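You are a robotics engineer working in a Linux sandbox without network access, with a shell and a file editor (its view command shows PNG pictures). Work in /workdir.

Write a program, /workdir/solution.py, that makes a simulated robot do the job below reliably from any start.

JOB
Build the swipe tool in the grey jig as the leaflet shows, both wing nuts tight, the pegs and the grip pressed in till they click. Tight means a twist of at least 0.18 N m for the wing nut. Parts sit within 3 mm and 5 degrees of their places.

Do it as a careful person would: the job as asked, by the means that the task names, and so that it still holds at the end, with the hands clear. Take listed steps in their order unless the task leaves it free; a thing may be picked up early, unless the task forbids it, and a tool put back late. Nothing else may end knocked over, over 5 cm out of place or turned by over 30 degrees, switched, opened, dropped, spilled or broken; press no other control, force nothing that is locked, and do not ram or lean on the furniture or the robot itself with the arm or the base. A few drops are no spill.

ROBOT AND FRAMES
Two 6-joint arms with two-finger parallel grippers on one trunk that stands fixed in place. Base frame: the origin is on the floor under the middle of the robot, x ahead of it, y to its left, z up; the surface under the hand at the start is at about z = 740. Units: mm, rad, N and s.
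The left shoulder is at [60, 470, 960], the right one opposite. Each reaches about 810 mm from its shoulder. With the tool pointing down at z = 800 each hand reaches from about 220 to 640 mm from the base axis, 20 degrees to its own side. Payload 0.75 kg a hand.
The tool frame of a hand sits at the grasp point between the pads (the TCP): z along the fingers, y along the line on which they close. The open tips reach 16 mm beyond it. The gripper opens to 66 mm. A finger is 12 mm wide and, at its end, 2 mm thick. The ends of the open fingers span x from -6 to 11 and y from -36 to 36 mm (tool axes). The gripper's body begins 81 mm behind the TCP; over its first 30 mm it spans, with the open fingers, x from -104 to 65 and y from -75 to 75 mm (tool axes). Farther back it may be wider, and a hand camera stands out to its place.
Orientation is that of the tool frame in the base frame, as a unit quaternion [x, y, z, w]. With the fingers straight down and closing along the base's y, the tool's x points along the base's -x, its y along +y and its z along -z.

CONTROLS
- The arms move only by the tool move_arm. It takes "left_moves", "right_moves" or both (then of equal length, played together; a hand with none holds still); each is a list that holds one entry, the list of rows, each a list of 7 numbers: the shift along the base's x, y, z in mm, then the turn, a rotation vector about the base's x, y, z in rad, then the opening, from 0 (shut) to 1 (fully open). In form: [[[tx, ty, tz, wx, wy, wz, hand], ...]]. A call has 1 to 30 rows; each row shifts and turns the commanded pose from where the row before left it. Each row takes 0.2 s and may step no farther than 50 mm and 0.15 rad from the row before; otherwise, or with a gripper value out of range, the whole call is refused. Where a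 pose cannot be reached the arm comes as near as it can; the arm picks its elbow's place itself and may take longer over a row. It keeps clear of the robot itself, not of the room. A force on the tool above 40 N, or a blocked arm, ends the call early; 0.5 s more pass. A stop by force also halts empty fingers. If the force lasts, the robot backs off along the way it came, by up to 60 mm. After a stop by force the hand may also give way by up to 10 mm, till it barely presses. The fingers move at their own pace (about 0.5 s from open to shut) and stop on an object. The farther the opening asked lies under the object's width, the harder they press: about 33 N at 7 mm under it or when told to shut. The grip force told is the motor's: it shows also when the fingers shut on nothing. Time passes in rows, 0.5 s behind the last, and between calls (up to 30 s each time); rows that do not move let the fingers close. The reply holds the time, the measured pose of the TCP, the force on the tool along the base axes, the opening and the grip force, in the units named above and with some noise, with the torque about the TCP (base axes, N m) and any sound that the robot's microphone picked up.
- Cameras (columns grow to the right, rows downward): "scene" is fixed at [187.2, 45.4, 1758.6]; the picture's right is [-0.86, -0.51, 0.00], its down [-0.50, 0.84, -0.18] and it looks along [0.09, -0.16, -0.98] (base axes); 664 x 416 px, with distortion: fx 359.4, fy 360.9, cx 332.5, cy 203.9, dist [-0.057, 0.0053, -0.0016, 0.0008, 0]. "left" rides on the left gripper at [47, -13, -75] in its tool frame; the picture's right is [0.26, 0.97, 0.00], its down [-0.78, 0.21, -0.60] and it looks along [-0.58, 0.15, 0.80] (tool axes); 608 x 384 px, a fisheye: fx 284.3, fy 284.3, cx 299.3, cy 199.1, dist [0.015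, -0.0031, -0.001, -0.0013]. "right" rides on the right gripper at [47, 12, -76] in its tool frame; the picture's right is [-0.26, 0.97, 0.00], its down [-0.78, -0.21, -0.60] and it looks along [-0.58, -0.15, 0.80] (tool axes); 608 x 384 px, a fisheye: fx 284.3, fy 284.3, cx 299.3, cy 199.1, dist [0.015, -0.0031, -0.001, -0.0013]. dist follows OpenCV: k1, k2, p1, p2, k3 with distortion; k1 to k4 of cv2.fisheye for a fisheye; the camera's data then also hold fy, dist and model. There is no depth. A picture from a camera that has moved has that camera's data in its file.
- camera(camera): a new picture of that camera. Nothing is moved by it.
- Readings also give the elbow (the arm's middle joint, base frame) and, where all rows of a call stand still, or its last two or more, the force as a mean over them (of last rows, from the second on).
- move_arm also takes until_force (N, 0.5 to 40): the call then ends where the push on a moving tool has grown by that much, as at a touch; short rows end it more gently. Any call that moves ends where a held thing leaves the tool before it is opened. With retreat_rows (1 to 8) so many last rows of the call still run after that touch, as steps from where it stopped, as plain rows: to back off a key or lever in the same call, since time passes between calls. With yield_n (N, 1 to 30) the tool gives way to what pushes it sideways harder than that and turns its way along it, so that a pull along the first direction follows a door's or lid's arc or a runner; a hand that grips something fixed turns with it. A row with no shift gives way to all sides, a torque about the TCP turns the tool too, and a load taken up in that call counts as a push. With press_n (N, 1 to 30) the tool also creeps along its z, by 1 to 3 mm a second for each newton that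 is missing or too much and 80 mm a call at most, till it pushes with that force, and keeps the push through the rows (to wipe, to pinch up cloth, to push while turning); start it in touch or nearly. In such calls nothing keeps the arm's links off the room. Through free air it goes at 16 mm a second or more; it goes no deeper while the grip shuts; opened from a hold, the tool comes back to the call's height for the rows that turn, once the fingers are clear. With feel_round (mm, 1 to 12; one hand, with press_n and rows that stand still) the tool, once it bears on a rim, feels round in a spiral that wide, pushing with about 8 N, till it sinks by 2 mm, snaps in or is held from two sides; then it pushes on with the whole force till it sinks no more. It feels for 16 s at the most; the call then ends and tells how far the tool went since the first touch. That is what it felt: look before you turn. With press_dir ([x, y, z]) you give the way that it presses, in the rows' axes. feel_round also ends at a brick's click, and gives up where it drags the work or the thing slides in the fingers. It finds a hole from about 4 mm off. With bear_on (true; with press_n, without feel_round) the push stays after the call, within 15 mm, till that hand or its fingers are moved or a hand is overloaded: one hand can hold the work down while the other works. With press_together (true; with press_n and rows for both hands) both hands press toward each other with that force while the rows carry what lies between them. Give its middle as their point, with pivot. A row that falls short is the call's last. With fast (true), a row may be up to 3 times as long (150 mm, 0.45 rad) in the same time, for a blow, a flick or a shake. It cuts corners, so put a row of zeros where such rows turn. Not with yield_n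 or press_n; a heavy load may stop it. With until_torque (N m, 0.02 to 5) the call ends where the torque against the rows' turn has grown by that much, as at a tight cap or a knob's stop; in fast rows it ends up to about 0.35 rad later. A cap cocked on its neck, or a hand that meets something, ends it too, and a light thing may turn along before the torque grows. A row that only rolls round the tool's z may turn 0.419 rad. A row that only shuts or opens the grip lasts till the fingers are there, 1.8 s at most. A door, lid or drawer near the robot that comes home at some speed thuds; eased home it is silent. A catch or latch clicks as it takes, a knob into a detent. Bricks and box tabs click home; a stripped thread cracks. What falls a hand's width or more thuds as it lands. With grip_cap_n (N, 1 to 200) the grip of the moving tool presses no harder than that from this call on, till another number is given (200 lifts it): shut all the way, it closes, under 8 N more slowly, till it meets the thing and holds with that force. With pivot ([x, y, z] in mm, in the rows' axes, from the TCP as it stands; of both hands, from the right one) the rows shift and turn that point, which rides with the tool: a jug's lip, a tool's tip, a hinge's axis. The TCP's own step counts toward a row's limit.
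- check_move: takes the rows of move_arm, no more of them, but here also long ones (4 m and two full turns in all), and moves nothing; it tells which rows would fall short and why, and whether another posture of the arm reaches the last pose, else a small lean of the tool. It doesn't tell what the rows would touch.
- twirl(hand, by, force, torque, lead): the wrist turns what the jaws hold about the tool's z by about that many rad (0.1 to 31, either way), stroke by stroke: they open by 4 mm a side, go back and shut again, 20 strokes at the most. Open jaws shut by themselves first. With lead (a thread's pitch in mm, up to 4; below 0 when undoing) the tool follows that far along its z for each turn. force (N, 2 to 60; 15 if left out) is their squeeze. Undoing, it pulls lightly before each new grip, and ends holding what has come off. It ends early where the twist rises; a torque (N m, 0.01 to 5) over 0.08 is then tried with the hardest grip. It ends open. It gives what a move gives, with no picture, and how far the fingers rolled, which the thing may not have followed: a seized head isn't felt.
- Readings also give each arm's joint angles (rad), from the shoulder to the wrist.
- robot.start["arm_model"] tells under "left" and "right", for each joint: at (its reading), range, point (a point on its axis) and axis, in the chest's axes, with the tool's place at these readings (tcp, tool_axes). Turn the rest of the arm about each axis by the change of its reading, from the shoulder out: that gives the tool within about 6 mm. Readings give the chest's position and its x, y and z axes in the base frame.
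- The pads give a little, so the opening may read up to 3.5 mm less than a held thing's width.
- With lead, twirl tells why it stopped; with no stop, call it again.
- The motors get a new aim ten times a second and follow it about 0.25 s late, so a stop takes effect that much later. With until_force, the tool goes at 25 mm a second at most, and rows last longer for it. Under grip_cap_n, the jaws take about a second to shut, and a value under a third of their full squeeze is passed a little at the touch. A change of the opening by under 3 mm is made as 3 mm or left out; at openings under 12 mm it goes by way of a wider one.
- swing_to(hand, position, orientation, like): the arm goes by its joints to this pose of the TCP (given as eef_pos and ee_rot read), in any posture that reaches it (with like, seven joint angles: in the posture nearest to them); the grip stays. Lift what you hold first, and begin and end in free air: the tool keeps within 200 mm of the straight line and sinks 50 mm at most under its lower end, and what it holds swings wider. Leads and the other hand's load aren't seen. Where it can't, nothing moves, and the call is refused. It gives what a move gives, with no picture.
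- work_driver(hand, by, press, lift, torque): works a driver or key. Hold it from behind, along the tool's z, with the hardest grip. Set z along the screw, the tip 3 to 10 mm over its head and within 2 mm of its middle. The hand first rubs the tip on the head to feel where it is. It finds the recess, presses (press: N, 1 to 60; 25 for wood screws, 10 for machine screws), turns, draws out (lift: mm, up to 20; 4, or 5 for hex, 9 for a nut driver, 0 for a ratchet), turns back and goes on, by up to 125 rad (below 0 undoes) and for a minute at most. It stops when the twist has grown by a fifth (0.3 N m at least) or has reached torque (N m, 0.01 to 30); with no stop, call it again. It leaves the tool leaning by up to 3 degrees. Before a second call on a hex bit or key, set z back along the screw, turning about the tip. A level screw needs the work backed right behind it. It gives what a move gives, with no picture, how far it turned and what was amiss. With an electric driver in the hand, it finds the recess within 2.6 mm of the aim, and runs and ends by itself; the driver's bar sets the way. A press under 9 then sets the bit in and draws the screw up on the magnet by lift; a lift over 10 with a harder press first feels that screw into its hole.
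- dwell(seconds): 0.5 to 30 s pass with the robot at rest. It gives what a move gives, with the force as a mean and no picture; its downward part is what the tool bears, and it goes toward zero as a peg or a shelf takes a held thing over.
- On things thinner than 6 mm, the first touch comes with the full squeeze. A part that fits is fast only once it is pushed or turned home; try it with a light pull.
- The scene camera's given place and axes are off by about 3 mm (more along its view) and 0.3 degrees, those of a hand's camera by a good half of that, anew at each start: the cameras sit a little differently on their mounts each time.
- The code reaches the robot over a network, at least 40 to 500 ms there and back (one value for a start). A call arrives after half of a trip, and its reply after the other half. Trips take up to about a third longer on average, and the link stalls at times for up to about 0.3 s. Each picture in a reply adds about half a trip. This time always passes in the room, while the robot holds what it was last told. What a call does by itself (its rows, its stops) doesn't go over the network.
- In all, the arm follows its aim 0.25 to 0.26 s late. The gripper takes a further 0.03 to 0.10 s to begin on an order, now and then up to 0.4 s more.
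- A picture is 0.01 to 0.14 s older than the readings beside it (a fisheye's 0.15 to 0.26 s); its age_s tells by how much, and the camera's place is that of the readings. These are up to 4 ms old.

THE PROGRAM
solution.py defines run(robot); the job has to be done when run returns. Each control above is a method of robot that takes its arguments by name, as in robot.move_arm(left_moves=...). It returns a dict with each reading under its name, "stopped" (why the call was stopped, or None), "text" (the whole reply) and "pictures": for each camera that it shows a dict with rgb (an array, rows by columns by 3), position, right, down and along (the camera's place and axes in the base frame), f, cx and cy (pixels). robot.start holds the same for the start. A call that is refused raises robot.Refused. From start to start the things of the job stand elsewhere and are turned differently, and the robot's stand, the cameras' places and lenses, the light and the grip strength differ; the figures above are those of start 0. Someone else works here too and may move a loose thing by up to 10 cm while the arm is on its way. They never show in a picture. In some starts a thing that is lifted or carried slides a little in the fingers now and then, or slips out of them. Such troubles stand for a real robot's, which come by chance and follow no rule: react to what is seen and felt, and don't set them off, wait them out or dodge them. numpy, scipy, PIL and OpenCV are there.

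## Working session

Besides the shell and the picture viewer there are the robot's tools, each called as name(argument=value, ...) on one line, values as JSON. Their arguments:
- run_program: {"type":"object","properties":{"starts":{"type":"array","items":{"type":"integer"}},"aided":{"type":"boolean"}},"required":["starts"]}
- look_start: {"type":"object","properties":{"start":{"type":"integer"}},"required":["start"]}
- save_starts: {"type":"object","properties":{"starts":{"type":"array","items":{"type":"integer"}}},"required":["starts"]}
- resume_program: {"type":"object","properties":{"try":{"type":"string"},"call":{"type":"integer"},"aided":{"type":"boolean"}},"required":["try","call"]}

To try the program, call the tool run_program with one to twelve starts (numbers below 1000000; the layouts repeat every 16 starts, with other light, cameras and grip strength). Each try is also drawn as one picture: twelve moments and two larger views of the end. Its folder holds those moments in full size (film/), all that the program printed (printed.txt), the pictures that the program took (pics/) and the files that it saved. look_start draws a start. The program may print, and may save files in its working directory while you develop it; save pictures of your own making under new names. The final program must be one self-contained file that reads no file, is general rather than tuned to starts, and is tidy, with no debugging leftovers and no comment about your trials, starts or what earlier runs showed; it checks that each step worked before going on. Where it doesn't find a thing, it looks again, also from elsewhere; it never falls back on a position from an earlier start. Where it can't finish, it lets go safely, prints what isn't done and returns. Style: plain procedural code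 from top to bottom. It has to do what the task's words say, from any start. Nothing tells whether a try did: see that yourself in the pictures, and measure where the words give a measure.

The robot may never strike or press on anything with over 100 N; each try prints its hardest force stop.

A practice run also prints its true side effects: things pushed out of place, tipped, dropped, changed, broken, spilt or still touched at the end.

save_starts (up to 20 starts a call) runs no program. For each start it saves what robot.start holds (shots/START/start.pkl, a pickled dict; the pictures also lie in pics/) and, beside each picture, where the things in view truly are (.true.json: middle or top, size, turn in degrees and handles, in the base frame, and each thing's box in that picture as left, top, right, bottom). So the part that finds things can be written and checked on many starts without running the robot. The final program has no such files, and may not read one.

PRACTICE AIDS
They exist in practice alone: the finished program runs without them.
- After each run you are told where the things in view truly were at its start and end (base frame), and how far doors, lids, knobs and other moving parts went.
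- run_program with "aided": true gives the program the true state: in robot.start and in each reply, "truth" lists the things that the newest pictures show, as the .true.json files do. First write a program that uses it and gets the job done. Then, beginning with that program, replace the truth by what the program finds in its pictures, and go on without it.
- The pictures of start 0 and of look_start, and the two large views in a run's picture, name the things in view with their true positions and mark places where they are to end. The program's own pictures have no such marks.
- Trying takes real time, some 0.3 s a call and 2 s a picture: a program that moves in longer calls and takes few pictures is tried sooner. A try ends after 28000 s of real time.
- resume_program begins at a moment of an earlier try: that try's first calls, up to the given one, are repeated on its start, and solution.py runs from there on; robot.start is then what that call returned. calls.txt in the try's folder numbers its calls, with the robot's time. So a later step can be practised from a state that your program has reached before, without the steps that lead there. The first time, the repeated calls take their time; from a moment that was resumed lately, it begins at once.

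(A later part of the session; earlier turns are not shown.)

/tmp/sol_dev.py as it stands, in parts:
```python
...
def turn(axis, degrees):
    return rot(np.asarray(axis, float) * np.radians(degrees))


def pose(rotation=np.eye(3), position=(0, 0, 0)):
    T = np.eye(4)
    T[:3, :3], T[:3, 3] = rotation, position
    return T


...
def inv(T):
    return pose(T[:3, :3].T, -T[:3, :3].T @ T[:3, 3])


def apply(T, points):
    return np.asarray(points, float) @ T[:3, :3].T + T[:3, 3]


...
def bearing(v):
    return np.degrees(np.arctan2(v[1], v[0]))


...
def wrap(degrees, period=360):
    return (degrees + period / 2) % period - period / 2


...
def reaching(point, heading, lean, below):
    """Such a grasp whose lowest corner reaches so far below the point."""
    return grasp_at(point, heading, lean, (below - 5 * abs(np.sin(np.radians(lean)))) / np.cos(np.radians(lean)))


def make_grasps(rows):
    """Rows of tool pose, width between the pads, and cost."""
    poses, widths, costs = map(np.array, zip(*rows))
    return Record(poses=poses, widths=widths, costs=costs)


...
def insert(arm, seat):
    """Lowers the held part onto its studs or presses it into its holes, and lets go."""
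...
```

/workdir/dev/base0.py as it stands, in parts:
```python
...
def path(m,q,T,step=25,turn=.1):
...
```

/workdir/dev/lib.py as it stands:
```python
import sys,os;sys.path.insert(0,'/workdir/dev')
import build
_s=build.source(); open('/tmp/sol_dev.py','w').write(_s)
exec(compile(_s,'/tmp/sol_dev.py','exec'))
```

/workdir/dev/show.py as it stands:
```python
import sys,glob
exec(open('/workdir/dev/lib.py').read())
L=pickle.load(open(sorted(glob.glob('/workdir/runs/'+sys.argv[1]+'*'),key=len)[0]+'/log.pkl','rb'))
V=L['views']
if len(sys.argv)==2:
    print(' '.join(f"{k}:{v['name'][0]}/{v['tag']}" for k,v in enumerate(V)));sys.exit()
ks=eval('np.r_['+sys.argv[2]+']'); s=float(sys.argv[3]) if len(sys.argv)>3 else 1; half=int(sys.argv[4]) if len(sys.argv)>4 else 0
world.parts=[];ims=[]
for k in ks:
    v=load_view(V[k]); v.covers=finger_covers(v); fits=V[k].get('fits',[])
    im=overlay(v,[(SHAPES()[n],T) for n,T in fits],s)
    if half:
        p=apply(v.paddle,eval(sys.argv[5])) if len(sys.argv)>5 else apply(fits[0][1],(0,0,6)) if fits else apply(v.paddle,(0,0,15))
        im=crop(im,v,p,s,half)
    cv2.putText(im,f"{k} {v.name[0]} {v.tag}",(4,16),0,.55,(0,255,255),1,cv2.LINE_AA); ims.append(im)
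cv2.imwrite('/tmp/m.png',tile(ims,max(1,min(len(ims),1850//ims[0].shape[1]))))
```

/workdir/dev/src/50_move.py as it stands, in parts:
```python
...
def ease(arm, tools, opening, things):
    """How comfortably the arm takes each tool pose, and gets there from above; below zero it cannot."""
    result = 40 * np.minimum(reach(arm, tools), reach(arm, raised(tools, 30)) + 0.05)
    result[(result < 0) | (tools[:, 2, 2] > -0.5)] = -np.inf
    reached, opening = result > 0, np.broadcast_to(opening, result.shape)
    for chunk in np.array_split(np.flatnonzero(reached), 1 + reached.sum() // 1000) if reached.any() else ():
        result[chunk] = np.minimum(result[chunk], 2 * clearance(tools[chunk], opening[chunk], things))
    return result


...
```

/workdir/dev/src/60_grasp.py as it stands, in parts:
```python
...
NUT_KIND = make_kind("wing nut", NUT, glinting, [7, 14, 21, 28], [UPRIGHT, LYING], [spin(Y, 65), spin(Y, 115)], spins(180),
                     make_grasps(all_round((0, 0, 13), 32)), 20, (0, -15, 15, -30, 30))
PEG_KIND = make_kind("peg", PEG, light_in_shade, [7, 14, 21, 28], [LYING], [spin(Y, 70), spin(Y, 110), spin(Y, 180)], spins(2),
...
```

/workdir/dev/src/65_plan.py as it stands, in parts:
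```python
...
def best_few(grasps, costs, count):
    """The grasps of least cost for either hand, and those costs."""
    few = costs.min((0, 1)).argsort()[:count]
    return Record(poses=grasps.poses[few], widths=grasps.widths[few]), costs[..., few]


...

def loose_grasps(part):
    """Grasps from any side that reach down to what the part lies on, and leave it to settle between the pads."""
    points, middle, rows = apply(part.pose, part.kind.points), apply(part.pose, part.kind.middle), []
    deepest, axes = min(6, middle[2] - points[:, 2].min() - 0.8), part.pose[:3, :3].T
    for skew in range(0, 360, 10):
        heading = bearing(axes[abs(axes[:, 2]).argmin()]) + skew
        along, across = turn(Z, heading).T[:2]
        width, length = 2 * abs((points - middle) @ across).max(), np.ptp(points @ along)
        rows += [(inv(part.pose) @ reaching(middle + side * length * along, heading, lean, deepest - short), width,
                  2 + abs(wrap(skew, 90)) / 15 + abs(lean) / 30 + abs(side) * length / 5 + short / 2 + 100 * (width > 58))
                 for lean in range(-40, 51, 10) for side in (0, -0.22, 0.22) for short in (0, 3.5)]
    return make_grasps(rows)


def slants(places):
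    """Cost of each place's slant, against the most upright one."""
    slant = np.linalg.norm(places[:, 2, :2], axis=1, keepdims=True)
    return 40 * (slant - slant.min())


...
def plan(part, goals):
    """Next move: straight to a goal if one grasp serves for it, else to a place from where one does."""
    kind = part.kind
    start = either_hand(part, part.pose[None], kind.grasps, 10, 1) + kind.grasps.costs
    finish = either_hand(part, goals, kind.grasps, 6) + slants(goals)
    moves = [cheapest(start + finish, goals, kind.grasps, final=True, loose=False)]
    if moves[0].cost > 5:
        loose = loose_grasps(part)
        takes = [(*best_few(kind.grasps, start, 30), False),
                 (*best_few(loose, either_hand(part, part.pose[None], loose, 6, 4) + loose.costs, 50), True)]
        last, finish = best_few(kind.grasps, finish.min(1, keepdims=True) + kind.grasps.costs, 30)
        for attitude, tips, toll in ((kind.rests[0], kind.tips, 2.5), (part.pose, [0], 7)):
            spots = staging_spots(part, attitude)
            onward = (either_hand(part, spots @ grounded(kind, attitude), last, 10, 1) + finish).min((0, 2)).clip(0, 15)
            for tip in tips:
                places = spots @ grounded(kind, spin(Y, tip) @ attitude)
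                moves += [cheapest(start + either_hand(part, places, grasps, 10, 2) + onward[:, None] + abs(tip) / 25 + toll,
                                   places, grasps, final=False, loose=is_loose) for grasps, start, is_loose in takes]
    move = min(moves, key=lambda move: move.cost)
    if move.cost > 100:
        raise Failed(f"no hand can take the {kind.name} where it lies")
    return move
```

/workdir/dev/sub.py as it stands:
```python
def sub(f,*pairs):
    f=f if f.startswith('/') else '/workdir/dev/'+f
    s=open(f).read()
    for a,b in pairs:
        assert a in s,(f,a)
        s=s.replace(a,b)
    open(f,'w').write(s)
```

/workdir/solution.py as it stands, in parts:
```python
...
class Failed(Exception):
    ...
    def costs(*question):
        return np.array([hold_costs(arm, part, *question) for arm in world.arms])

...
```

View /tmp/m.png

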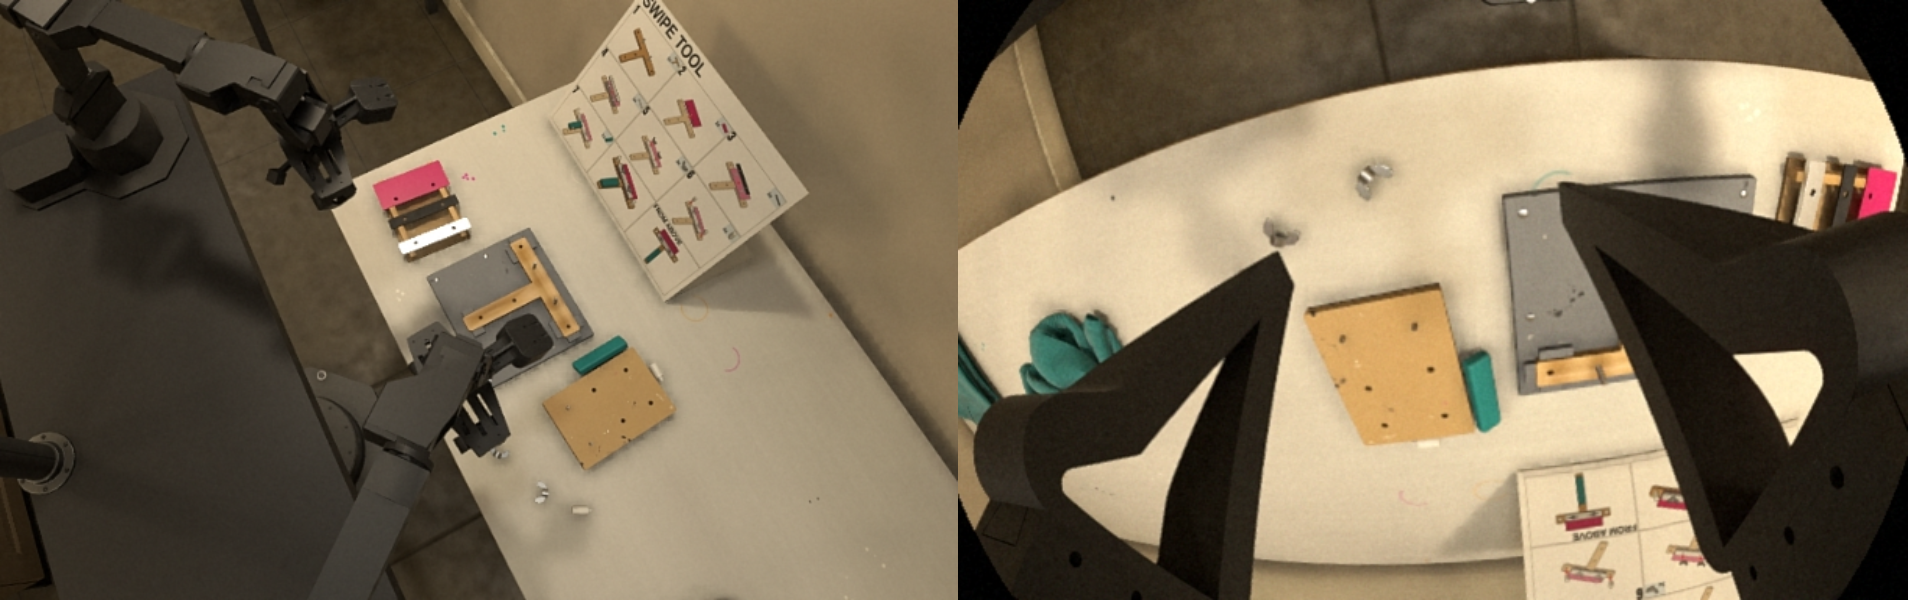

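```bash
cd /workdir/dev && python3 - <<'E'
s=open('src/65_plan.py').read()
a=s.index('def loose_grasps'); b=s.index('def slants')
s=s[:a]+'''def loose_grasps(part):
    """Grasps from any side and at any depth, which leave it to the part to settle between the pads."""
    points, middle, axes = apply(part.pose, part.kind.points), apply(part.pose, part.kind.middle), part.pose[:3, :3].T
    low, top, rows = points[:, 2].min(), points[:, 2].max(), []
    for skew in range(0, 360, 10):
        heading = bearing(axes[abs(axes[:, 2]).argmin()]) + skew
        along, across = turn(Z, heading).T[:2]
        width, length = 2 * abs((points - middle) @ across).max(), np.ptp(points @ along)
        rows += [(inv(part.pose) @ reaching(middle + side * along, heading, lean, middle[2] - level), width,
                  2 + abs(wrap(skew, 90)) / 15 + abs(lean) / 30 + abs(side) / 5 + max(level + 6 - (low + top) / 2, 0) / 2
                  + 100 * (width > 60))
                 for lean in range(-40, 51, 10) for side in length * np.array([0, -0.2, 0.2, -0.4, 0.4])
                 for level in np.arange(low + 0.8, max(top - 7, low + 1), 3.5) if width < 60 or skew == 0]
    return make_grasps(rows)


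'''+s[b:]
open('src/65_plan.py','w').write(s)
E
(python3 simplan.py "range(8)" > /tmp/a.txt 2>&1 &) ; python3 simplan.py "range(8,16)" > /tmp/b.txt 2>&1; sleep 20; cat /tmp/a.txt /tmp/b.txt | grep -v "peg.* c[45]\.. "
```

```text
L0   wing n [ 277 -307] r~ c12.0 0>0 @[-70 62]t90 | r c1.3 50>40 (4s)
L1   wing n [ 588 -126] r c9.1 15>15 @[-70 -62]t90 | l c1.2 45>45 (3s)
L2   sheet [479 206] l~ c17.4 40>40 @[-90 0]t0 | r c7.3 40>40 (1s)
  rubber [475 146] l~ c13.1 40>40 @[-90 0]t0 | r c3.2 40>40 (1s)
  clamp  [471  93] l~ c13.7 20>20 @[-100 62]t0 | r c6.0 45>45 (2s)
  peg [ 688 -291] r~ c10.4 20>20 @[-70 -62]t90 | r c1.2 45>45 (2s)
  grip [ 618 -223] r~ c13.9 10>35 @[-100 -62]t0 | r c0.9 10>10 (2s)
L4   sheet [473 213] l c4.8 25>25 @[-90 0]t0 | r c0.9 25>25 (1s)
  rubber [461 154] l~ c12.4 40>40 @[-90 0]t0 | r c1.3 20>20 (2s)
  clamp  [451 102] l c5.9 35>35 @[-90 0]t0 | r c1.6 30>30 (1s)
  wing n [ 596 -378] r c5.4 15>45 @[-70 -62]t30 | r c0.4 25>25 (3s)
L5   sheet [473 172] l c4.5 40>40 @[-90 -0]t0 | r c0.5 0>0 (2s)
  rubber [476 112] l c14.4 55>55 (2s)
  clamp  [478  59] r c7.4 50>50 (2s)
  wing n [ 452 -255] r~ c12.0 0>0 @[-70 -62]t90 | r c1.2 45>45 (5s)
  wing n [ 554 -380] r~ c12.0 0>0 @[-70 -62]t90 | r c1.2 45>45 (4s)
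L6   wing n [535 -83] r c9.0 10>10 @[-100 -62]t90 | l c1.2 45>45 (3s)
L7   wing n [ 342 -308] r~ c9.8 0>27 @[-70 62]t30 | l c0.3 20>20 (3s)
  grip [ 668 -279] r~ c8.3 30>30 @[-70 -62]t0 | r c0.7 0>0 (2s)
L8   sheet [331 191] l c3.8 20>20 @[-90 0]t0 | r c0.6 10>10 (3s)
  wing n [ 552 -272] r c7.6 15>45 @[-70 -62]t30 | r c0.2 10>10 (5s)
  grip [554 -11] l~ c14.8 50>58 @[-70 -62]t0 | r c0.7 0>0 (4s)
L9   wing n [ 475 -157] r c23.6 2>2 @[-70 -62]t118 | l c6.7 28>60 @[-100 62]t30 | r c0.3 20>20 (8s)
  grip [ 647 -258] r~ c7.9 20>20 @[-70 -62]t0 | r c0.7 0>0 (4s)
L10   wing n [ 424 -119] r~ c13.4 10>10 @[-70 -62]t79 | r c0.8 39>40 (4s)
  peg [605 -61] r~ c10.2 30>30 @[-70 -62]t90 | l c1.2 45>45 (2s)
L11   wing n [633 -50] r c10.3 45>45 @[-70 -62]t90 | l c1.3 45>45 (2s)
L12   wing n [590 -80] r~ c14.8 50>33 @[-100 -62]t0 | r c0.5 30>30 (4s)
  wing n [ 517 -124] r~ c9.2 30>58 @[-100 62]t30 | l c0.4 25>25 (2s)
L13   wing n [ 391 -229] r~ c13.1 10>10 @[-70 -62]t93 | l c1.4 48>45 (3s)
  peg [ 384 -168] r~ c7.4 0>0 @[-100 -62]t90 | r c1.2 45>45 (3s)
L14   sheet [444 156] l c4.5 35>35 @[-90 -0]t0 | r c0.5 0>0 (2s)
  wing n [ 556 -306] r~ c12.0 0>0 @[-70 -62]t90 | r c1.2 45>45 (5s)
  wing n [ 328 -425] r c4.8 20>40 @[-70 -62]t30 | r c0.3 15>15 (6s)
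  peg [550 -79] r c8.3 15>15 @[-70 -62]t90 | r c1.2 45>45 (5s)
L15   wing n [590 -98] r~ c12.5 20>20 @[-70 -62]t90 | r c1.2 45>45 (2s)
```

```bash
cd /workdir/dev && cat > /tmp/e.py <<'E'
import sys; sys.path.insert(0,'/workdir/dev')
from sub import sub
sub('src/65_plan.py',("    few = costs.min((0, 1)).argsort()[:count]\n","    few = costs.min((0, 1)).argsort()[:np.clip((costs.min((0, 1)) < 100).sum(), 1, count)]\n"),
("best_few(kind.grasps, start, 30)","best_few(kind.grasps, start, 300)"),("loose.costs, 50)","loose.costs, 80)"))
sub('src/60_grasp.py',("(0, -15, 15, -30, 30)","(0, -20, 20, -34, 34)"))
sub('src/50_move.py',("tools[:, 2, 2] > -0.5)","tools[:, 2, 2] > -0.48)"))
E
python3 /tmp/e.py; (python3 simplan.py "[0,1,2,4,5,6]" > /tmp/a.txt 2>&1 &) ; python3 simplan.py "[8,9,10,11,12,14]" > /tmp/b.txt 2>&1; sleep 20; cat /tmp/a.txt /tmp/b.txt | grep -v "peg.* c[45]\.. "; python3 build.py full
```

```text
L0   wing n [ 277 -307] r~ c12.0 0>0 @[-70 62]t90 | r c1.3 50>40 (6s)
L1   wing n [ 588 -126] r c9.1 15>15 @[-70 -62]t90 | l c1.2 45>45 (4s)
  grip [ 574 -204] r c4.0 30>30 (0s)
L2   sheet [479 206] l c15.9 40>40 @[-90 0]t0 | r c7.3 40>40 (5s)
  rubber [475 146] l c8.4 35>35 @[-90 0]t0 | r c3.2 40>40 (3s)
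  clamp  [471  93] l c12.1 20>20 @[-100 62]t0 | r c6.0 45>45 (5s)
  peg [ 688 -291] r~ c10.4 20>20 @[-70 -62]t90 | r c1.2 45>45 (2s)
  grip [ 618 -223] r~ c13.9 10>35 @[-100 -62]t0 | r c0.9 10>10 (2s)
L4   sheet [473 213] l c4.8 25>25 @[-90 0]t0 | r c0.9 25>25 (4s)
  rubber [461 154] l c11.0 40>40 @[-90 0]t0 | r c4.3 40>40 (6s)
  clamp  [451 102] l c5.9 35>35 @[-90 0]t0 | r c1.6 30>30 (5s)
  wing n [ 596 -378] r c5.4 10>46 @[-70 -62]t34 | r c0.4 25>25 (4s)
L5   sheet [473 172] l c4.5 40>40 @[-90 -0]t0 | r c0.5 0>0 (5s)
  rubber [476 112] l c14.4 55>55 (7s)
  clamp  [478  59] r c7.4 50>50 (4s)
  wing n [ 452 -255] r~ c12.0 0>0 @[-70 -62]t90 | r c1.2 45>45 (2s)
  wing n [ 554 -380] r~ c12.0 0>0 @[-70 -62]t90 | r c1.2 45>45 (2s)
L6   wing n [535 -83] r c9.0 10>10 @[-100 -62]t90 | l c1.2 45>45 (1s)
L8   sheet [331 191] l c3.8 20>20 @[-90 0]t0 | r c0.6 10>10 (6s)
  wing n [ 552 -272] r c7.6 15>55 @[-70 62]t20 | r c0.3 15>15 (6s)
  grip [554 -11] l~ c14.8 50>58 @[-70 -62]t0 | r c0.7 0>0 (4s)
L9   wing n [ 475 -157] r c23.6 2>2 @[-70 -62]t118 | l c6.6 28>56 @[-100 62]t34 | r c0.3 20>20 (10s)
  grip [ 647 -258] r~ c7.9 20>20 @[-70 -62]t0 | r c0.7 0>0 (4s)
L10   wing n [ 424 -119] r~ c13.4 10>10 @[-70 -62]t79 | r c0.8 39>40 (6s)
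  peg [605 -61] r~ c10.2 30>30 @[-70 -62]t90 | l c1.2 45>45 (3s)
L11   wing n [633 -50] r c10.3 45>45 @[-70 -62]t90 | l c1.3 45>45 (2s)
L12   wing n [590 -80] r~ c14.8 50>33 @[-100 -62]t0 | r c0.5 30>30 (5s)
  wing n [ 517 -124] r~ c9.1 30>54 @[-100 -62]t34 | l c0.4 25>25 (3s)
L14   sheet [444 156] l c4.5 35>35 @[-90 -0]t0 | r c0.5 0>0 (5s)
  wing n [ 556 -306] r~ c12.0 0>0 @[-70 -62]t90 | r c1.2 45>45 (6s)
  wing n [ 328 -425] r c4.8 20>50 @[-70 62]t20 | r c0.3 15>15 (7s)
  peg [550 -79] r c8.3 15>15 @[-70 -62]t90 | r c1.2 45>45 (5s)
2001 lines
```

run_program(starts=[32,33,34,35,36,37,40,41,42,44], aided=true)

```text
start 32: the simulator could not run this start; take another

start 33: the simulator could not run this start; take another

start 34: the simulator could not run this start; take another

start 35: the simulator could not run this start; take another

start 36: the simulator could not run this start; take another

start 37: the simulator could not run this start; take another

start 40: the simulator could not run this start; take another

start 41: the program ran to its end; ended at 2591 s after 1137 calls; force stops 0; side effects: swipe paddle was pushed out of place; picture: runs/029_start41/film.png
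truly, at the start (base frame, mm): swipe sheet middle [388.0, 251.0, 761.0], turned 3.0 degrees; rubber strip middle [391.0, 191.0, 761.0], turned 3.0 degrees; clamp bar middle [393.0, 138.0, 763.0], turned 3.0 degrees; wing nut middle [475.0, -157.0, 746.0], turned -177.0 degrees; wing nut middle [396.0, -367.0, 747.0], turned 82.0 degrees; guide peg middle [358.0, -301.0, 747.0], turned -68.0 degrees; guide peg middle [302.0, -217.0, 747.0], turned -67.0 degrees; teal grip middle [647.0, -258.0, 751.0], turned 5.0 degrees; strip rest middle [390.0, 201.0, 750.0], turned -87.0 degrees; swipe paddle middle [428.0, -25.0, 768.0], turned -90.0 degrees; parts block middle [437.0, -228.0, 750.0], turned -94.0 degrees; leaflet middle [655.0, 94.0, 873.0], turned -85.0 degrees
truly, at the end (base frame, mm): swipe sheet middle [442.0, -39.0, 763.0], turned -94.0 degrees; rubber strip middle [426.0, -38.0, 767.0], turned 86.0 degrees; clamp bar middle [426.0, -38.0, 771.0], turned 86.0 degrees; wing nut middle [589.0, -38.0, 746.0], turned -113.0 degrees; wing nut middle [425.0, -73.0, 785.0], turned -107.0 degrees; guide peg middle [358.0, -301.0, 747.0], turned -68.0 degrees; guide peg middle [302.0, -217.0, 747.0], turned -67.0 degrees; teal grip middle [650.0, -258.0, 750.0], turned 15.0 degrees; strip rest middle [390.0, 201.0, 750.0], turned -87.0 degrees; teal t-shirt middle [454.0, -670.0, 770.0], its own corners (two of the hem, then the upper outer ends) [[376.0, -649.0, 742.0], [442.0, -699.0, 745.0], [441.0, -756.0, 741.0], [399.0, -581.0, 741.0]], the middle of its top edge [552.0, -695.0, 749.0], 17% lying open; parts block middle [437.0, -229.0, 750.0], turned -94.0 degrees
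GIVEN UP first wing nut the right arm falls short

start 42: the simulator could not run this start; take another

start 44: the simulator could not run this start; take another
```

```bash
cd /workdir/runs; ls -d 029*; for d in 029*; do echo $d $(ls $d | tr '\n' ' ') ; stat -c %y $d/debug.txt | cut -c12-19; tail -2 $d/debug.txt | cut -c1-160; done; free -m; df -h /workdir | tail -1
```

```text
029_start32
029_start33
029_start34
029_start35
029_start36
029_start37
029_start40
029_start41
029_start42
029_start44
029_start32 debug.txt pics printed.txt solution.py
03:53:33
#105 v49 locate clamp bar l [-63 183 2] n 3 match 0.32 merit 8.0 moved [0 0 -0] tilt 0 true[-0 -1 0] tilt 0
#112 v52 locate grip r [-102 -335 -11] n 3 match 0.32 merit 6.3 moved [-1 0 2] tilt 5 true[0 -0 -0] tilt 0
029_start33 debug.txt pics printed.txt solution.py
03:53:50
#105 v49 locate clamp bar l [-102 156 2] n 3 match 0.35 merit 8.8 moved [0 -0 -0] tilt 0 true[-1 -0 0] tilt 0
#112 v52 locate grip r [79 -279 -9] n 3 match 0.34 merit 6.7 moved [0 -0 -0] tilt 2 true[-1 -0 -0] tilt 0
029_start34 debug.txt pics printed.txt solution.py
03:53:42
#101 v47 locate clamp bar l [-124 168 2] n 3 match 0.35 merit 8.7 moved [0 0 -0] tilt 0 true[-1 0 1] tilt 0
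#108 v50 locate grip r [23 -149 -10] n 3 match 0.28 merit 5.6 moved [1 -0 0] tilt 36 true[-1 0 -1] tilt 34
029_start35 debug.txt pics printed.txt solution.py
03:30:21
029_start36 debug.txt pics printed.txt solution.py
03:30:02
029_start37 debug.txt pics printed.txt solution.py
03:30:36
029_start40 debug.txt pics printed.txt solution.py
03:53:24
#103 v48 locate clamp bar l [-155 154 2] n 3 match 0.37 merit 8.9 moved [0 0 -0] tilt 1 true[-1 0 1] tilt 0
#110 v51 locate grip r [60 63 -10] n 3 match 0.25 merit 5.4 moved [0 1 -1] tilt 36 true[-1 0 0] tilt 34
029_start41 calls.txt cp_s0.pkl cp_s1.pkl cp_s2.pkl cp_stock.pkl debug.txt film film.png log.pkl pics printed.txt solution.py
04:38:55
#1124 v278   hand 0.52 0.05 0.5 [0.3 -0.2 0.2 -0.1 1.7 0.0] SLID 2.4 [1.5 0.3 3.4 -0.9 11.3 0.7] cal true[-0 -0 2] tilt 16
#1126 v279   hand 0.38 0.07 0.7 [0.7 -0.1 0.1 0.2 -1.4 -0.1] SLID 2.3 [2.9 0.1 1.9 -2.0 15.2 -0.0] cal true[0 -1 4] tilt 16
029_start42 debug.txt pics printed.txt solution.py
03:30:02
029_start44 debug.txt pics printed.txt solution.py
03:53:30
#103 v48 locate clamp bar l [-57 163 2] n 3 match 0.34 merit 8.3 moved [0 0 -1] tilt 0 true[-1 0 0] tilt 0
#110 v51 locate grip r [-174 -321 -11] n 3 match 0.28 merit 5.5 moved [0 1 3] tilt 5 true[-0 -0 1] tilt 5
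               total        used        free      shared  buff/cache   available
Mem:            3984         354        3615          13         238        3630
Swap:              0           0           0
/dev/vda        252G  3.6G   78G   5% /
```

```bash
dmesg 2>/dev/null | grep -i -E "oom|killed" | tail -12 | cut -c1-200; cd /workdir/runs; grep -n "" 029_start41/debug.txt | sed -n '60,400p' | grep -v -E "hand |at grasp|width|hover|over " | cut -c1-170 | head -70
```

```text
60:#278 v100 plan r cost 23.8  lean 1>1 at [0 0 13] stage [-69 -62 -3]
65:   put [-0.13 -0.53  0.66  0.   -0.11 -0.25]
66:#301 v105 locate wing nut r [-70 -63 -3] n 3 match 0.26 merit 5.0 moved [-0 -0 -1] tilt 118 true[-0 1 0] tilt 118
67:#301 v105 == first wing nut [-70 -63 -3] loose  
68:#309 v108 locate wing nut l [-70 -63 -3] n 3 match 0.19 merit 3.7 moved [-0 0 0] tilt 118 true[-0 0 0] tilt 118
69:#309 v108 plan l cost 6.7  lean 23>61 at [0 0 13] stage [-99 61 2]
74:   put [-0.2  -0.06  0.34  0.06 -0.02 -0.01]
75:#337 v113 locate wing nut l [-100 61 3] n 3 match 0.25 merit 4.9 moved [0 6 -3] tilt 1 true[-0 -0 0] tilt 0
76:#337 v113 == first wing nut [-100 68 -0] loose  
77:#345 v116 locate wing nut r [-100 68 -0] n 3 match 0.29 merit 5.7 moved [0 0 -0] tilt 0 true[-1 -0 0] tilt 0
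78:#345 v116 plan r cost 0.3  lean 20>20 at [0 0 13] final
119:#476 v142 locate wing nut r [2 -31 28] n 3 match 0.08 merit 1.6 moved [2 9 -2] tilt 64 true[17 22 -17] tilt 88
120:#501 v154 locate wing nut l [74 142 1] n 3 match 0.06 merit 1.0 moved [0 5 6] tilt 10 true[-51 -147 1] tilt 88
121:#509 v157 locate wing nut r [85 -22 -2] n 3 match 0.07 merit 1.0 moved [-1 -1 -10] tilt 130 true[-64 22 21] tilt 88
122:#515 v160 locate wing nut r [92 -89 -4] n 3 match 0.06 merit 1.0 moved [6 2 1] tilt 99 true[-78 86 12] tilt 88
123:#521 v163 locate wing nut r [130 -190 -6] n 3 match 0.07 merit 1.2 moved [0 -5 -4] tilt 70 true[-111 194 19] tilt 88
124:#583 v193 locate wing nut r [-23 -90 0] n 3 match 0.05 merit 1.0 moved [0 -0 -1] tilt 107 true[43 91 10] tilt 88
125:#590 v196 locate wing nut l [21 85 6] n 3 match 0.09 merit 1.6 moved [-10 -3 -1] tilt 119 true[11 -82 4] tilt 88
126:Trying again: a wing nut is nowhere to be seen.
127:#600 v199 locate wing nut r [-100 -342 -14] n 3 match 0.27 merit 5.2 moved [0 0 -0] tilt 91 true[0 0 1] tilt 90
128:#600 v199 == first wing nut [-100 -342 -15] loose  
129:#600 v199 plan r cost 2.5  lean 31>60 at [0 0 13] final
133:Trying again: stopped in row 3 (right hand): the held thing left the tool.
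134:#622 v203 locate wing nut r [-100 -340 9] n 3 match 0.13 merit 2.6 moved [-3 -1 -20] tilt 62 true[9 2 -4] tilt 118
135:#622 v203 == first wing nut [-103 -341 -11] loose  
136:#622 v203 plan r cost 0.8  lean 37>25 at [0 0 13] final
140:Trying again: the fingers have not got the wing nut properly.
141:#645 v207 locate wing nut r [-103 -341 -11] n 3 match 0.28 merit 5.4 moved [9 1 -5] tilt 117 true[-0 0 0] tilt 118
142:#645 v207 == first wing nut [-95 -340 -15] loose  
143:#645 v207 plan r cost 9.2 loose lean 30>53 at [-0 -0 9] stage [-70 -62 2]
147:   put [-0.3  -0.31  0.31  0.04 -0.02  0.03]
148:#669 v211 locate wing nut r [-71 -62 3] n 3 match 0.27 merit 5.3 moved [-7 -1 -3] tilt 1 true[-0 0 0] tilt 0
149:#669 v211 == first wing nut [-77 -63 -0] loose  
150:#669 v211 plan r cost 0.3  lean 15>15 at [0 0 13] final
161:#706 v219 locate wing nut r [-0 -36 26] n 3 match 0.23 merit 4.2 moved [0 0 0] tilt 0 true[-0 0 0] tilt 0
162:#706 v219 == first wing nut [-0 -36 26] engaged h 17.0 
163:#721 v219   stroke r lean 13 roll 8 lead 39 span 155/155 w 12.2>12.2 off 1.3 z -1.2..0.1 tq 3 -2 1 -3 -6 -5 4 2
164:      nut match 0.26 z 16.5 turned 178+4 cal true[-1 0 -0] tilt 0
165:#741 v220   stroke r lean 13 roll 8 lead 41 span 155/155 w 12.2>11.9 off 4.1 z 3.1..14.7 tq 4 3 3 -0 -2 -7 1 -1
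166:      nut match 0.21 z 15.1 turned 176-3 cal true[-1 4 6] tilt 3
167:#759 v221   stroke r lean 13 roll 8 lead 34 span 155/155 w 11.6>11.6 off 5.3 z -4.5..0.2 tq 6 8 1 -5 -10 -1 -3 5
168:      nut match 0.06 z 15.1 turned 183+13  true[-3 -2 5] tilt 7
169:Trying again: the wing nut is not to be seen on its stud.
170:#773 v225 locate wing nut r [0 -36 25] n 3 match 0.24 merit 4.6 moved [-2 -3 3] tilt 6 true[-0 -0 1] tilt 7
171:#773 v225 == first wing nut [-2 -38 28] loose  
172:#773 v225 plan r cost 0.4  lean 15>20 at [0 0 13] final
183:#803 v233 locate wing nut r [-0 -36 26] n 3 match 0.23 merit 4.3 moved [-1 -0 -2] tilt 0 true[-0 0 0] tilt 0
184:#803 v233 == first wing nut [-1 -37 25] engaged h 15.6 
185:#819 v233   stroke r lean 10 roll 0 lead 39 span 155/155 w 11.9>11.9 off 4.4 z -1.1..-0.6 tq -1 -7 -3 -6 -7 -6 -3 2
186:      nut match 0.09 z 15.5 turned 178+90  true[-3 3 -0] tilt 0
187:#838 v234   stroke r lean 8 roll 8 lead 27 span 135/135 w 12.6>12.2 off 3.2 z -1.7..-1.1 tq 2 -6 -5 -4 -6 1 1
188:      nut match 0.21 z 14.8 turned 170+48  true[-1 -0 0] tilt 0
189:#854 v235   stroke r lean 8 roll 8 lead 65 span 135/135 w 12.2>12.6 off 1.7 z -1.4..-0.2 tq -2 2 -7 0 -7 -1 -2
190:      nut match 0.26 z 13.8 turned 132+3  true[-1 -1 1] tilt 0
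191:#872 v236   stroke r lean 8 roll 8 lead 20 span 135/135 w 28.6>12.2 off 2.5 z -4.6..-3.0 tq -4 5 -3 5 9 2 1
192:      nut match 0.12 z 13.8 turned 177-2  true[-1 1 0] tilt 0
193:#889 v237   stroke r lean 8 roll 8 lead 15 span 135/135 w 28.9>27.5 off 3.8 z -3.3..-2.3 tq -6 -5 -2 -1 7 9 13
194:      nut match 0.09 z 13.0 turned 182+35  true[-3 3 1] tilt 0
195:Trying again: the fingers have missed the wing nut.
196:#912 v241 locate wing nut r [-0 -36 22] n 3 match 0.15 merit 2.8 moved [12 4 2] tilt 6 true[-0 0 -1] tilt 1
197:#912 v241 == first wing nut [12 -32 24] loose  
198:#919 v244 locate wing nut l [12 -32 24] n 3 match 0.19 merit 3.6 moved [-1 -14 3] tilt 8 true[-0 -1 -0] tilt 7
199:#919 v244 plan r cost 1.0  lean 34>30 at [0 0 13] final
201:Trying again: the wing nut is not where it was.
202:#938 v248 locate wing nut r [11 -46 26] n 3 match 0.23 merit 4.4 moved [2 10 -1] tilt 7 true[-0 -0 0] tilt 7
203:#938 v248 == first wing nut [14 -36 26] loose  
204:#938 v248 plan r cost 1.1  lean 37>35 at [0 0 13] final
215:#967 v256 locate wing nut r [-1 -35 26] n 3 match 0.25 merit 4.5 moved [-0 0 -3] tilt 0 true[-1 0 0] tilt 0
216:#967 v256 == first wing nut [-2 -35 23] engaged h 13.7 
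217:#981 v256   stroke r lean 10 roll 0 lead 30 span 155/155 w 11.9>11.9 off 5.5 z -1.0..-0.5 tq -4 -4 -6 -3 -7 -5 -0 -1
```

```bash
cd /workdir/runs; grep -n "" 029_start41/debug.txt | sed -n '79,118p;130,133p;151,160p' | cut -c1-165; cd ../dev; rm -f /tmp/m.png; python3 show.py 029_start41 "119,120,121,122,124,126,220,221" 2.5 225
```

```text
79:#350 v117   hover share 0.80 match 0.24 [-0.1 -0.0 0.1 0.1 -0.1 -0.4] true[-0 -0 0] tilt 0
80:   at grasp [-0.07  0.77 -4.91  0.09 -0.19  0.12]
81:   width 30.6 of 32
82:#358 v118   hand 0.79 0.24 2.6 [0.1 0.0 -0.3 0.4 -0.1 -0.5] (2.6) cal true[-1 0 -0] tilt 1
83:#360 v119   hand 0.72 0.18 1.9 [0.1 0.2 -0.0 0.2 1.2 -0.1] (2.1) cal true[-0 0 -1] tilt 1
84:#363 v120   hand 0.69 0.18 1.9 [0.1 0.1 0.0 0.3 1.1 -0.2] (2.0) cal true[-1 0 -1] tilt 2
85:#371 v120   over (0, 0) err 1.3 [1.3 0.2 26.0] tilt 0.1 yaw 80.3 F [2 2 4] true[-0 0 -1] tilt 2
86:#374 v121   hand 0.65 0.18 2.0 [-0.9 0.1 -0.5 0.3 -3.6 -0.2] (2.7) cal true[-1 0 -0] tilt 8
87:#374 v121   over down err 0.0 [1.8 1.8 24.5] tilt 4.0 yaw 80.1 F [-0 0 9] true[-1 0 -0] tilt 8
88:#377 v122   hand 0.62 0.18 2.0 [-0.9 0.0 -0.4 0.5 -3.5 -0.8] (2.3) cal true[-1 -0 -0] tilt 5
89:#380 v123   hand 0.60 0.16 1.8 [-0.9 -0.0 -0.3 0.5 -3.4 -0.7] (2.0) cal true[-1 0 -0] tilt 5
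90:#388 v123   over (0.9, 0) err 1.5 [-2.3 0.1 25.0] tilt 0.4 yaw 80.2 F [-5 -5 3] true[-1 -0 -1] tilt 4
91:#391 v124   hand 0.49 0.06 0.7 [-0.8 0.2 -0.4 0.1 -0.7 0.1] SLID 1.5 [0.3 0.0 -3.7 2.5 -4.7 0.2] cal true[-0 -1 -4] tilt 9
92:#391 v124   over down err 0.0 [-0.2 2.3 26.9] tilt 2.0 yaw 80.0 F [0 -0 8] true[-0 -1 -4] tilt 9
93:#394 v125   hand 0.53 0.12 1.3 [0.0 0.2 0.1 0.0 -1.4 0.1] (1.8) cal true[-1 -0 -4] tilt 8
94:#397 v126   hand 0.47 0.12 1.3 [0.0 0.2 0.0 0.2 -1.6 -0.0] (1.5) cal true[-1 -1 -4] tilt 6
95:#405 v126   over (-0.9, 0) err 1.0 [1.5 -0.6 28.0] tilt 0.2 yaw 79.9 F [-4 -3 5] true[-1 0 -4] tilt 5
96:#408 v127   hand 0.49 0.13 1.3 [-0.3 0.3 0.1 0.4 0.2 -0.0] SLID 2.0 [-1.0 0.5 1.5 1.9 0.5 1.0] cal true[-1 0 2] tilt 19
97:#408 v127   over down err 0.0 [1.2 2.1 23.1] tilt 3.0 yaw 80.1 F [-8 -6 9] true[-1 0 2] tilt 19
98:#411 v128   hand 0.59 0.17 1.8 [0.0 -0.2 0.1 0.4 0.4 -0.7] (2.2) cal true[-0 1 2] tilt 23
99:#415 v129   hand 0.56 0.19 2.0 [0.0 -0.2 0.1 0.4 0.3 -0.8] (2.2) cal true[-1 0 2] tilt 23
100:#419 v129   over (0, 0.8) err 0.4 [0.7 -0.9 26.8] tilt 0.1 yaw 80.0 F [2 2 3] true[0 1 2] tilt 23
101:#422 v130   hand 0.59 0.19 2.0 [-0.0 -0.3 0.1 -0.3 0.5 0.0] (2.3) cal true[0 0 2] tilt 24
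102:#422 v130   over down err 0.0 [0.7 0.5 23.4] tilt 0.7 yaw 78.9 F [-5 -3 8] true[0 0 2] tilt 24
103:#425 v131   hand 0.55 0.17 1.8 [-0.0 -0.2 -0.1 -0.1 0.3 -0.3] (1.7) cal true[-0 1 2] tilt 24
104:#428 v132   hand 0.57 0.18 1.9 [-0.1 -0.2 0.1 -0.3 0.5 0.1] (2.0) cal true[-1 1 2] tilt 24
105:#435 v132   over (0, -0.8) err 0.2 [-0.4 0.8 27.0] tilt 0.1 yaw 80.0 F [2 2 4] true[0 0 2] tilt 24
106:#438 v133   hand 0.56 0.19 2.0 [-0.0 -0.1 0.1 0.1 -0.0 -0.1] (2.1) cal true[-0 1 2] tilt 25
107:#438 v133   over down err 0.0 [-0.3 1.9 22.5] tilt 0.2 yaw 80.3 F [-2 -2 7] true[-0 1 2] tilt 25
108:#441 v134   hand 0.59 0.14 1.4 [0.0 -0.2 -0.1 -0.0 -0.0 -0.2] (1.5) cal true[0 0 3] tilt 25
109:#444 v135   hand 0.58 0.16 1.7 [0.0 -0.3 0.1 0.0 0.1 -0.3] (1.8) cal true[0 1 2] tilt 25
110:#449 v135   over (1.8, 0) err 0.4 [-1.4 -0.6 27.2] tilt 0.1 yaw 80.0 F [2 2 3] true[-0 1 2] tilt 25
111:#452 v136   hand 0.52 0.17 1.8 [-0.0 -0.2 0.1 -0.0 -0.0 -0.1] (1.8) cal true[-1 0 2] tilt 25
112:#452 v136   over down err 0.0 [-1.0 0.7 22.8] tilt 0.3 yaw 79.9 F [1 -0 7] true[-1 0 2] tilt 25
113:#455 v137   hand 0.52 0.14 1.5 [-0.0 -0.2 -0.0 -0.1 -0.3 -0.2] (1.4) cal true[0 0 2] tilt 25
114:#458 v138   hand 0.57 0.16 1.7 [-0.0 -0.2 0.1 0.1 -0.1 -0.2] (1.7) cal true[-0 0 2] tilt 25
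115:#463 v138   over (-1.8, 0) err 0.5 [1.9 1.2 25.8] tilt 0.2 yaw 80.0 F [2 2 4] true[-0 1 2] tilt 25
116:#466 v139   hand 0.37 0.07 0.7 [0.1 -0.2 -0.0 -0.5 -0.8 0.6] (1.0) cal true[-0 0 4] tilt 31
117:#466 v139   over down err 0.0 [1.9 3.0 21.0] tilt 0.3 yaw 79.1 F [-1 -1 6] true[-0 0 4] tilt 31
118:#467 v139   over release err 0.0 [2.1 4.6 19.5] tilt 0.4 yaw 79.1 F [2 0 8] true[-1 0 6] tilt 36
130:#604 v200   hover share 0.75 match 0.23 [-0.2 -0.4 -0.0 -0.0 -0.2 -1.6] true[1 1 1] tilt 90
131:   at grasp [ 0.79  0.4   0.97  0.26 -0.13  0.55]
132:   width 29.2 of 32
133:Trying again: stopped in row 3 (right hand): the held thing left the tool.
151:#674 v212   hover share 0.74 match 0.26 [0.2 -0.0 -0.2 0.1 0.1 -0.6] true[-0 0 0] tilt 0
152:   at grasp [-0.73 -0.01 -3.32 -0.32  0.13 -0.04]
153:   width 30.9 of 32
154:#679 v213   hand 0.74 0.24 2.7 [-0.0 0.2 0.1 0.0 -0.3 0.1] (2.8) cal true[-1 1 0] tilt 0
155:#681 v214   hand 0.80 0.26 2.9 [-0.1 0.1 0.2 0.0 -0.4 -0.1] (2.9) cal true[-1 1 0] tilt 1
156:#685 v215   hand 0.78 0.26 2.9 [-0.0 0.1 0.2 -0.3 0.1 -0.1] (2.9) cal true[-0 0 0] tilt 1
157:#693 v215   over (0, 0) err 1.1 [-0.6 -0.9 25.3] tilt 0.1 yaw 40.3 F [3 2 3] true[-0 0 1] tilt 0
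158:#696 v216   hand 0.82 0.24 2.7 [-0.1 0.2 0.1 -0.1 -0.7 -0.0] (2.7) cal true[-0 0 -0] tilt 1
159:#696 v216   over down err 0.0 [-0.1 -0.1 18.3] tilt 1.0 yaw 40.3 F [2 2 4] true[-0 0 -0] tilt 1
160:#697 v216   over release err 0.0 [-0.4 -0.3 16.7] tilt 1.0 yaw 40.3 F [2 1 6] true[-0 1 0] tilt 0
```

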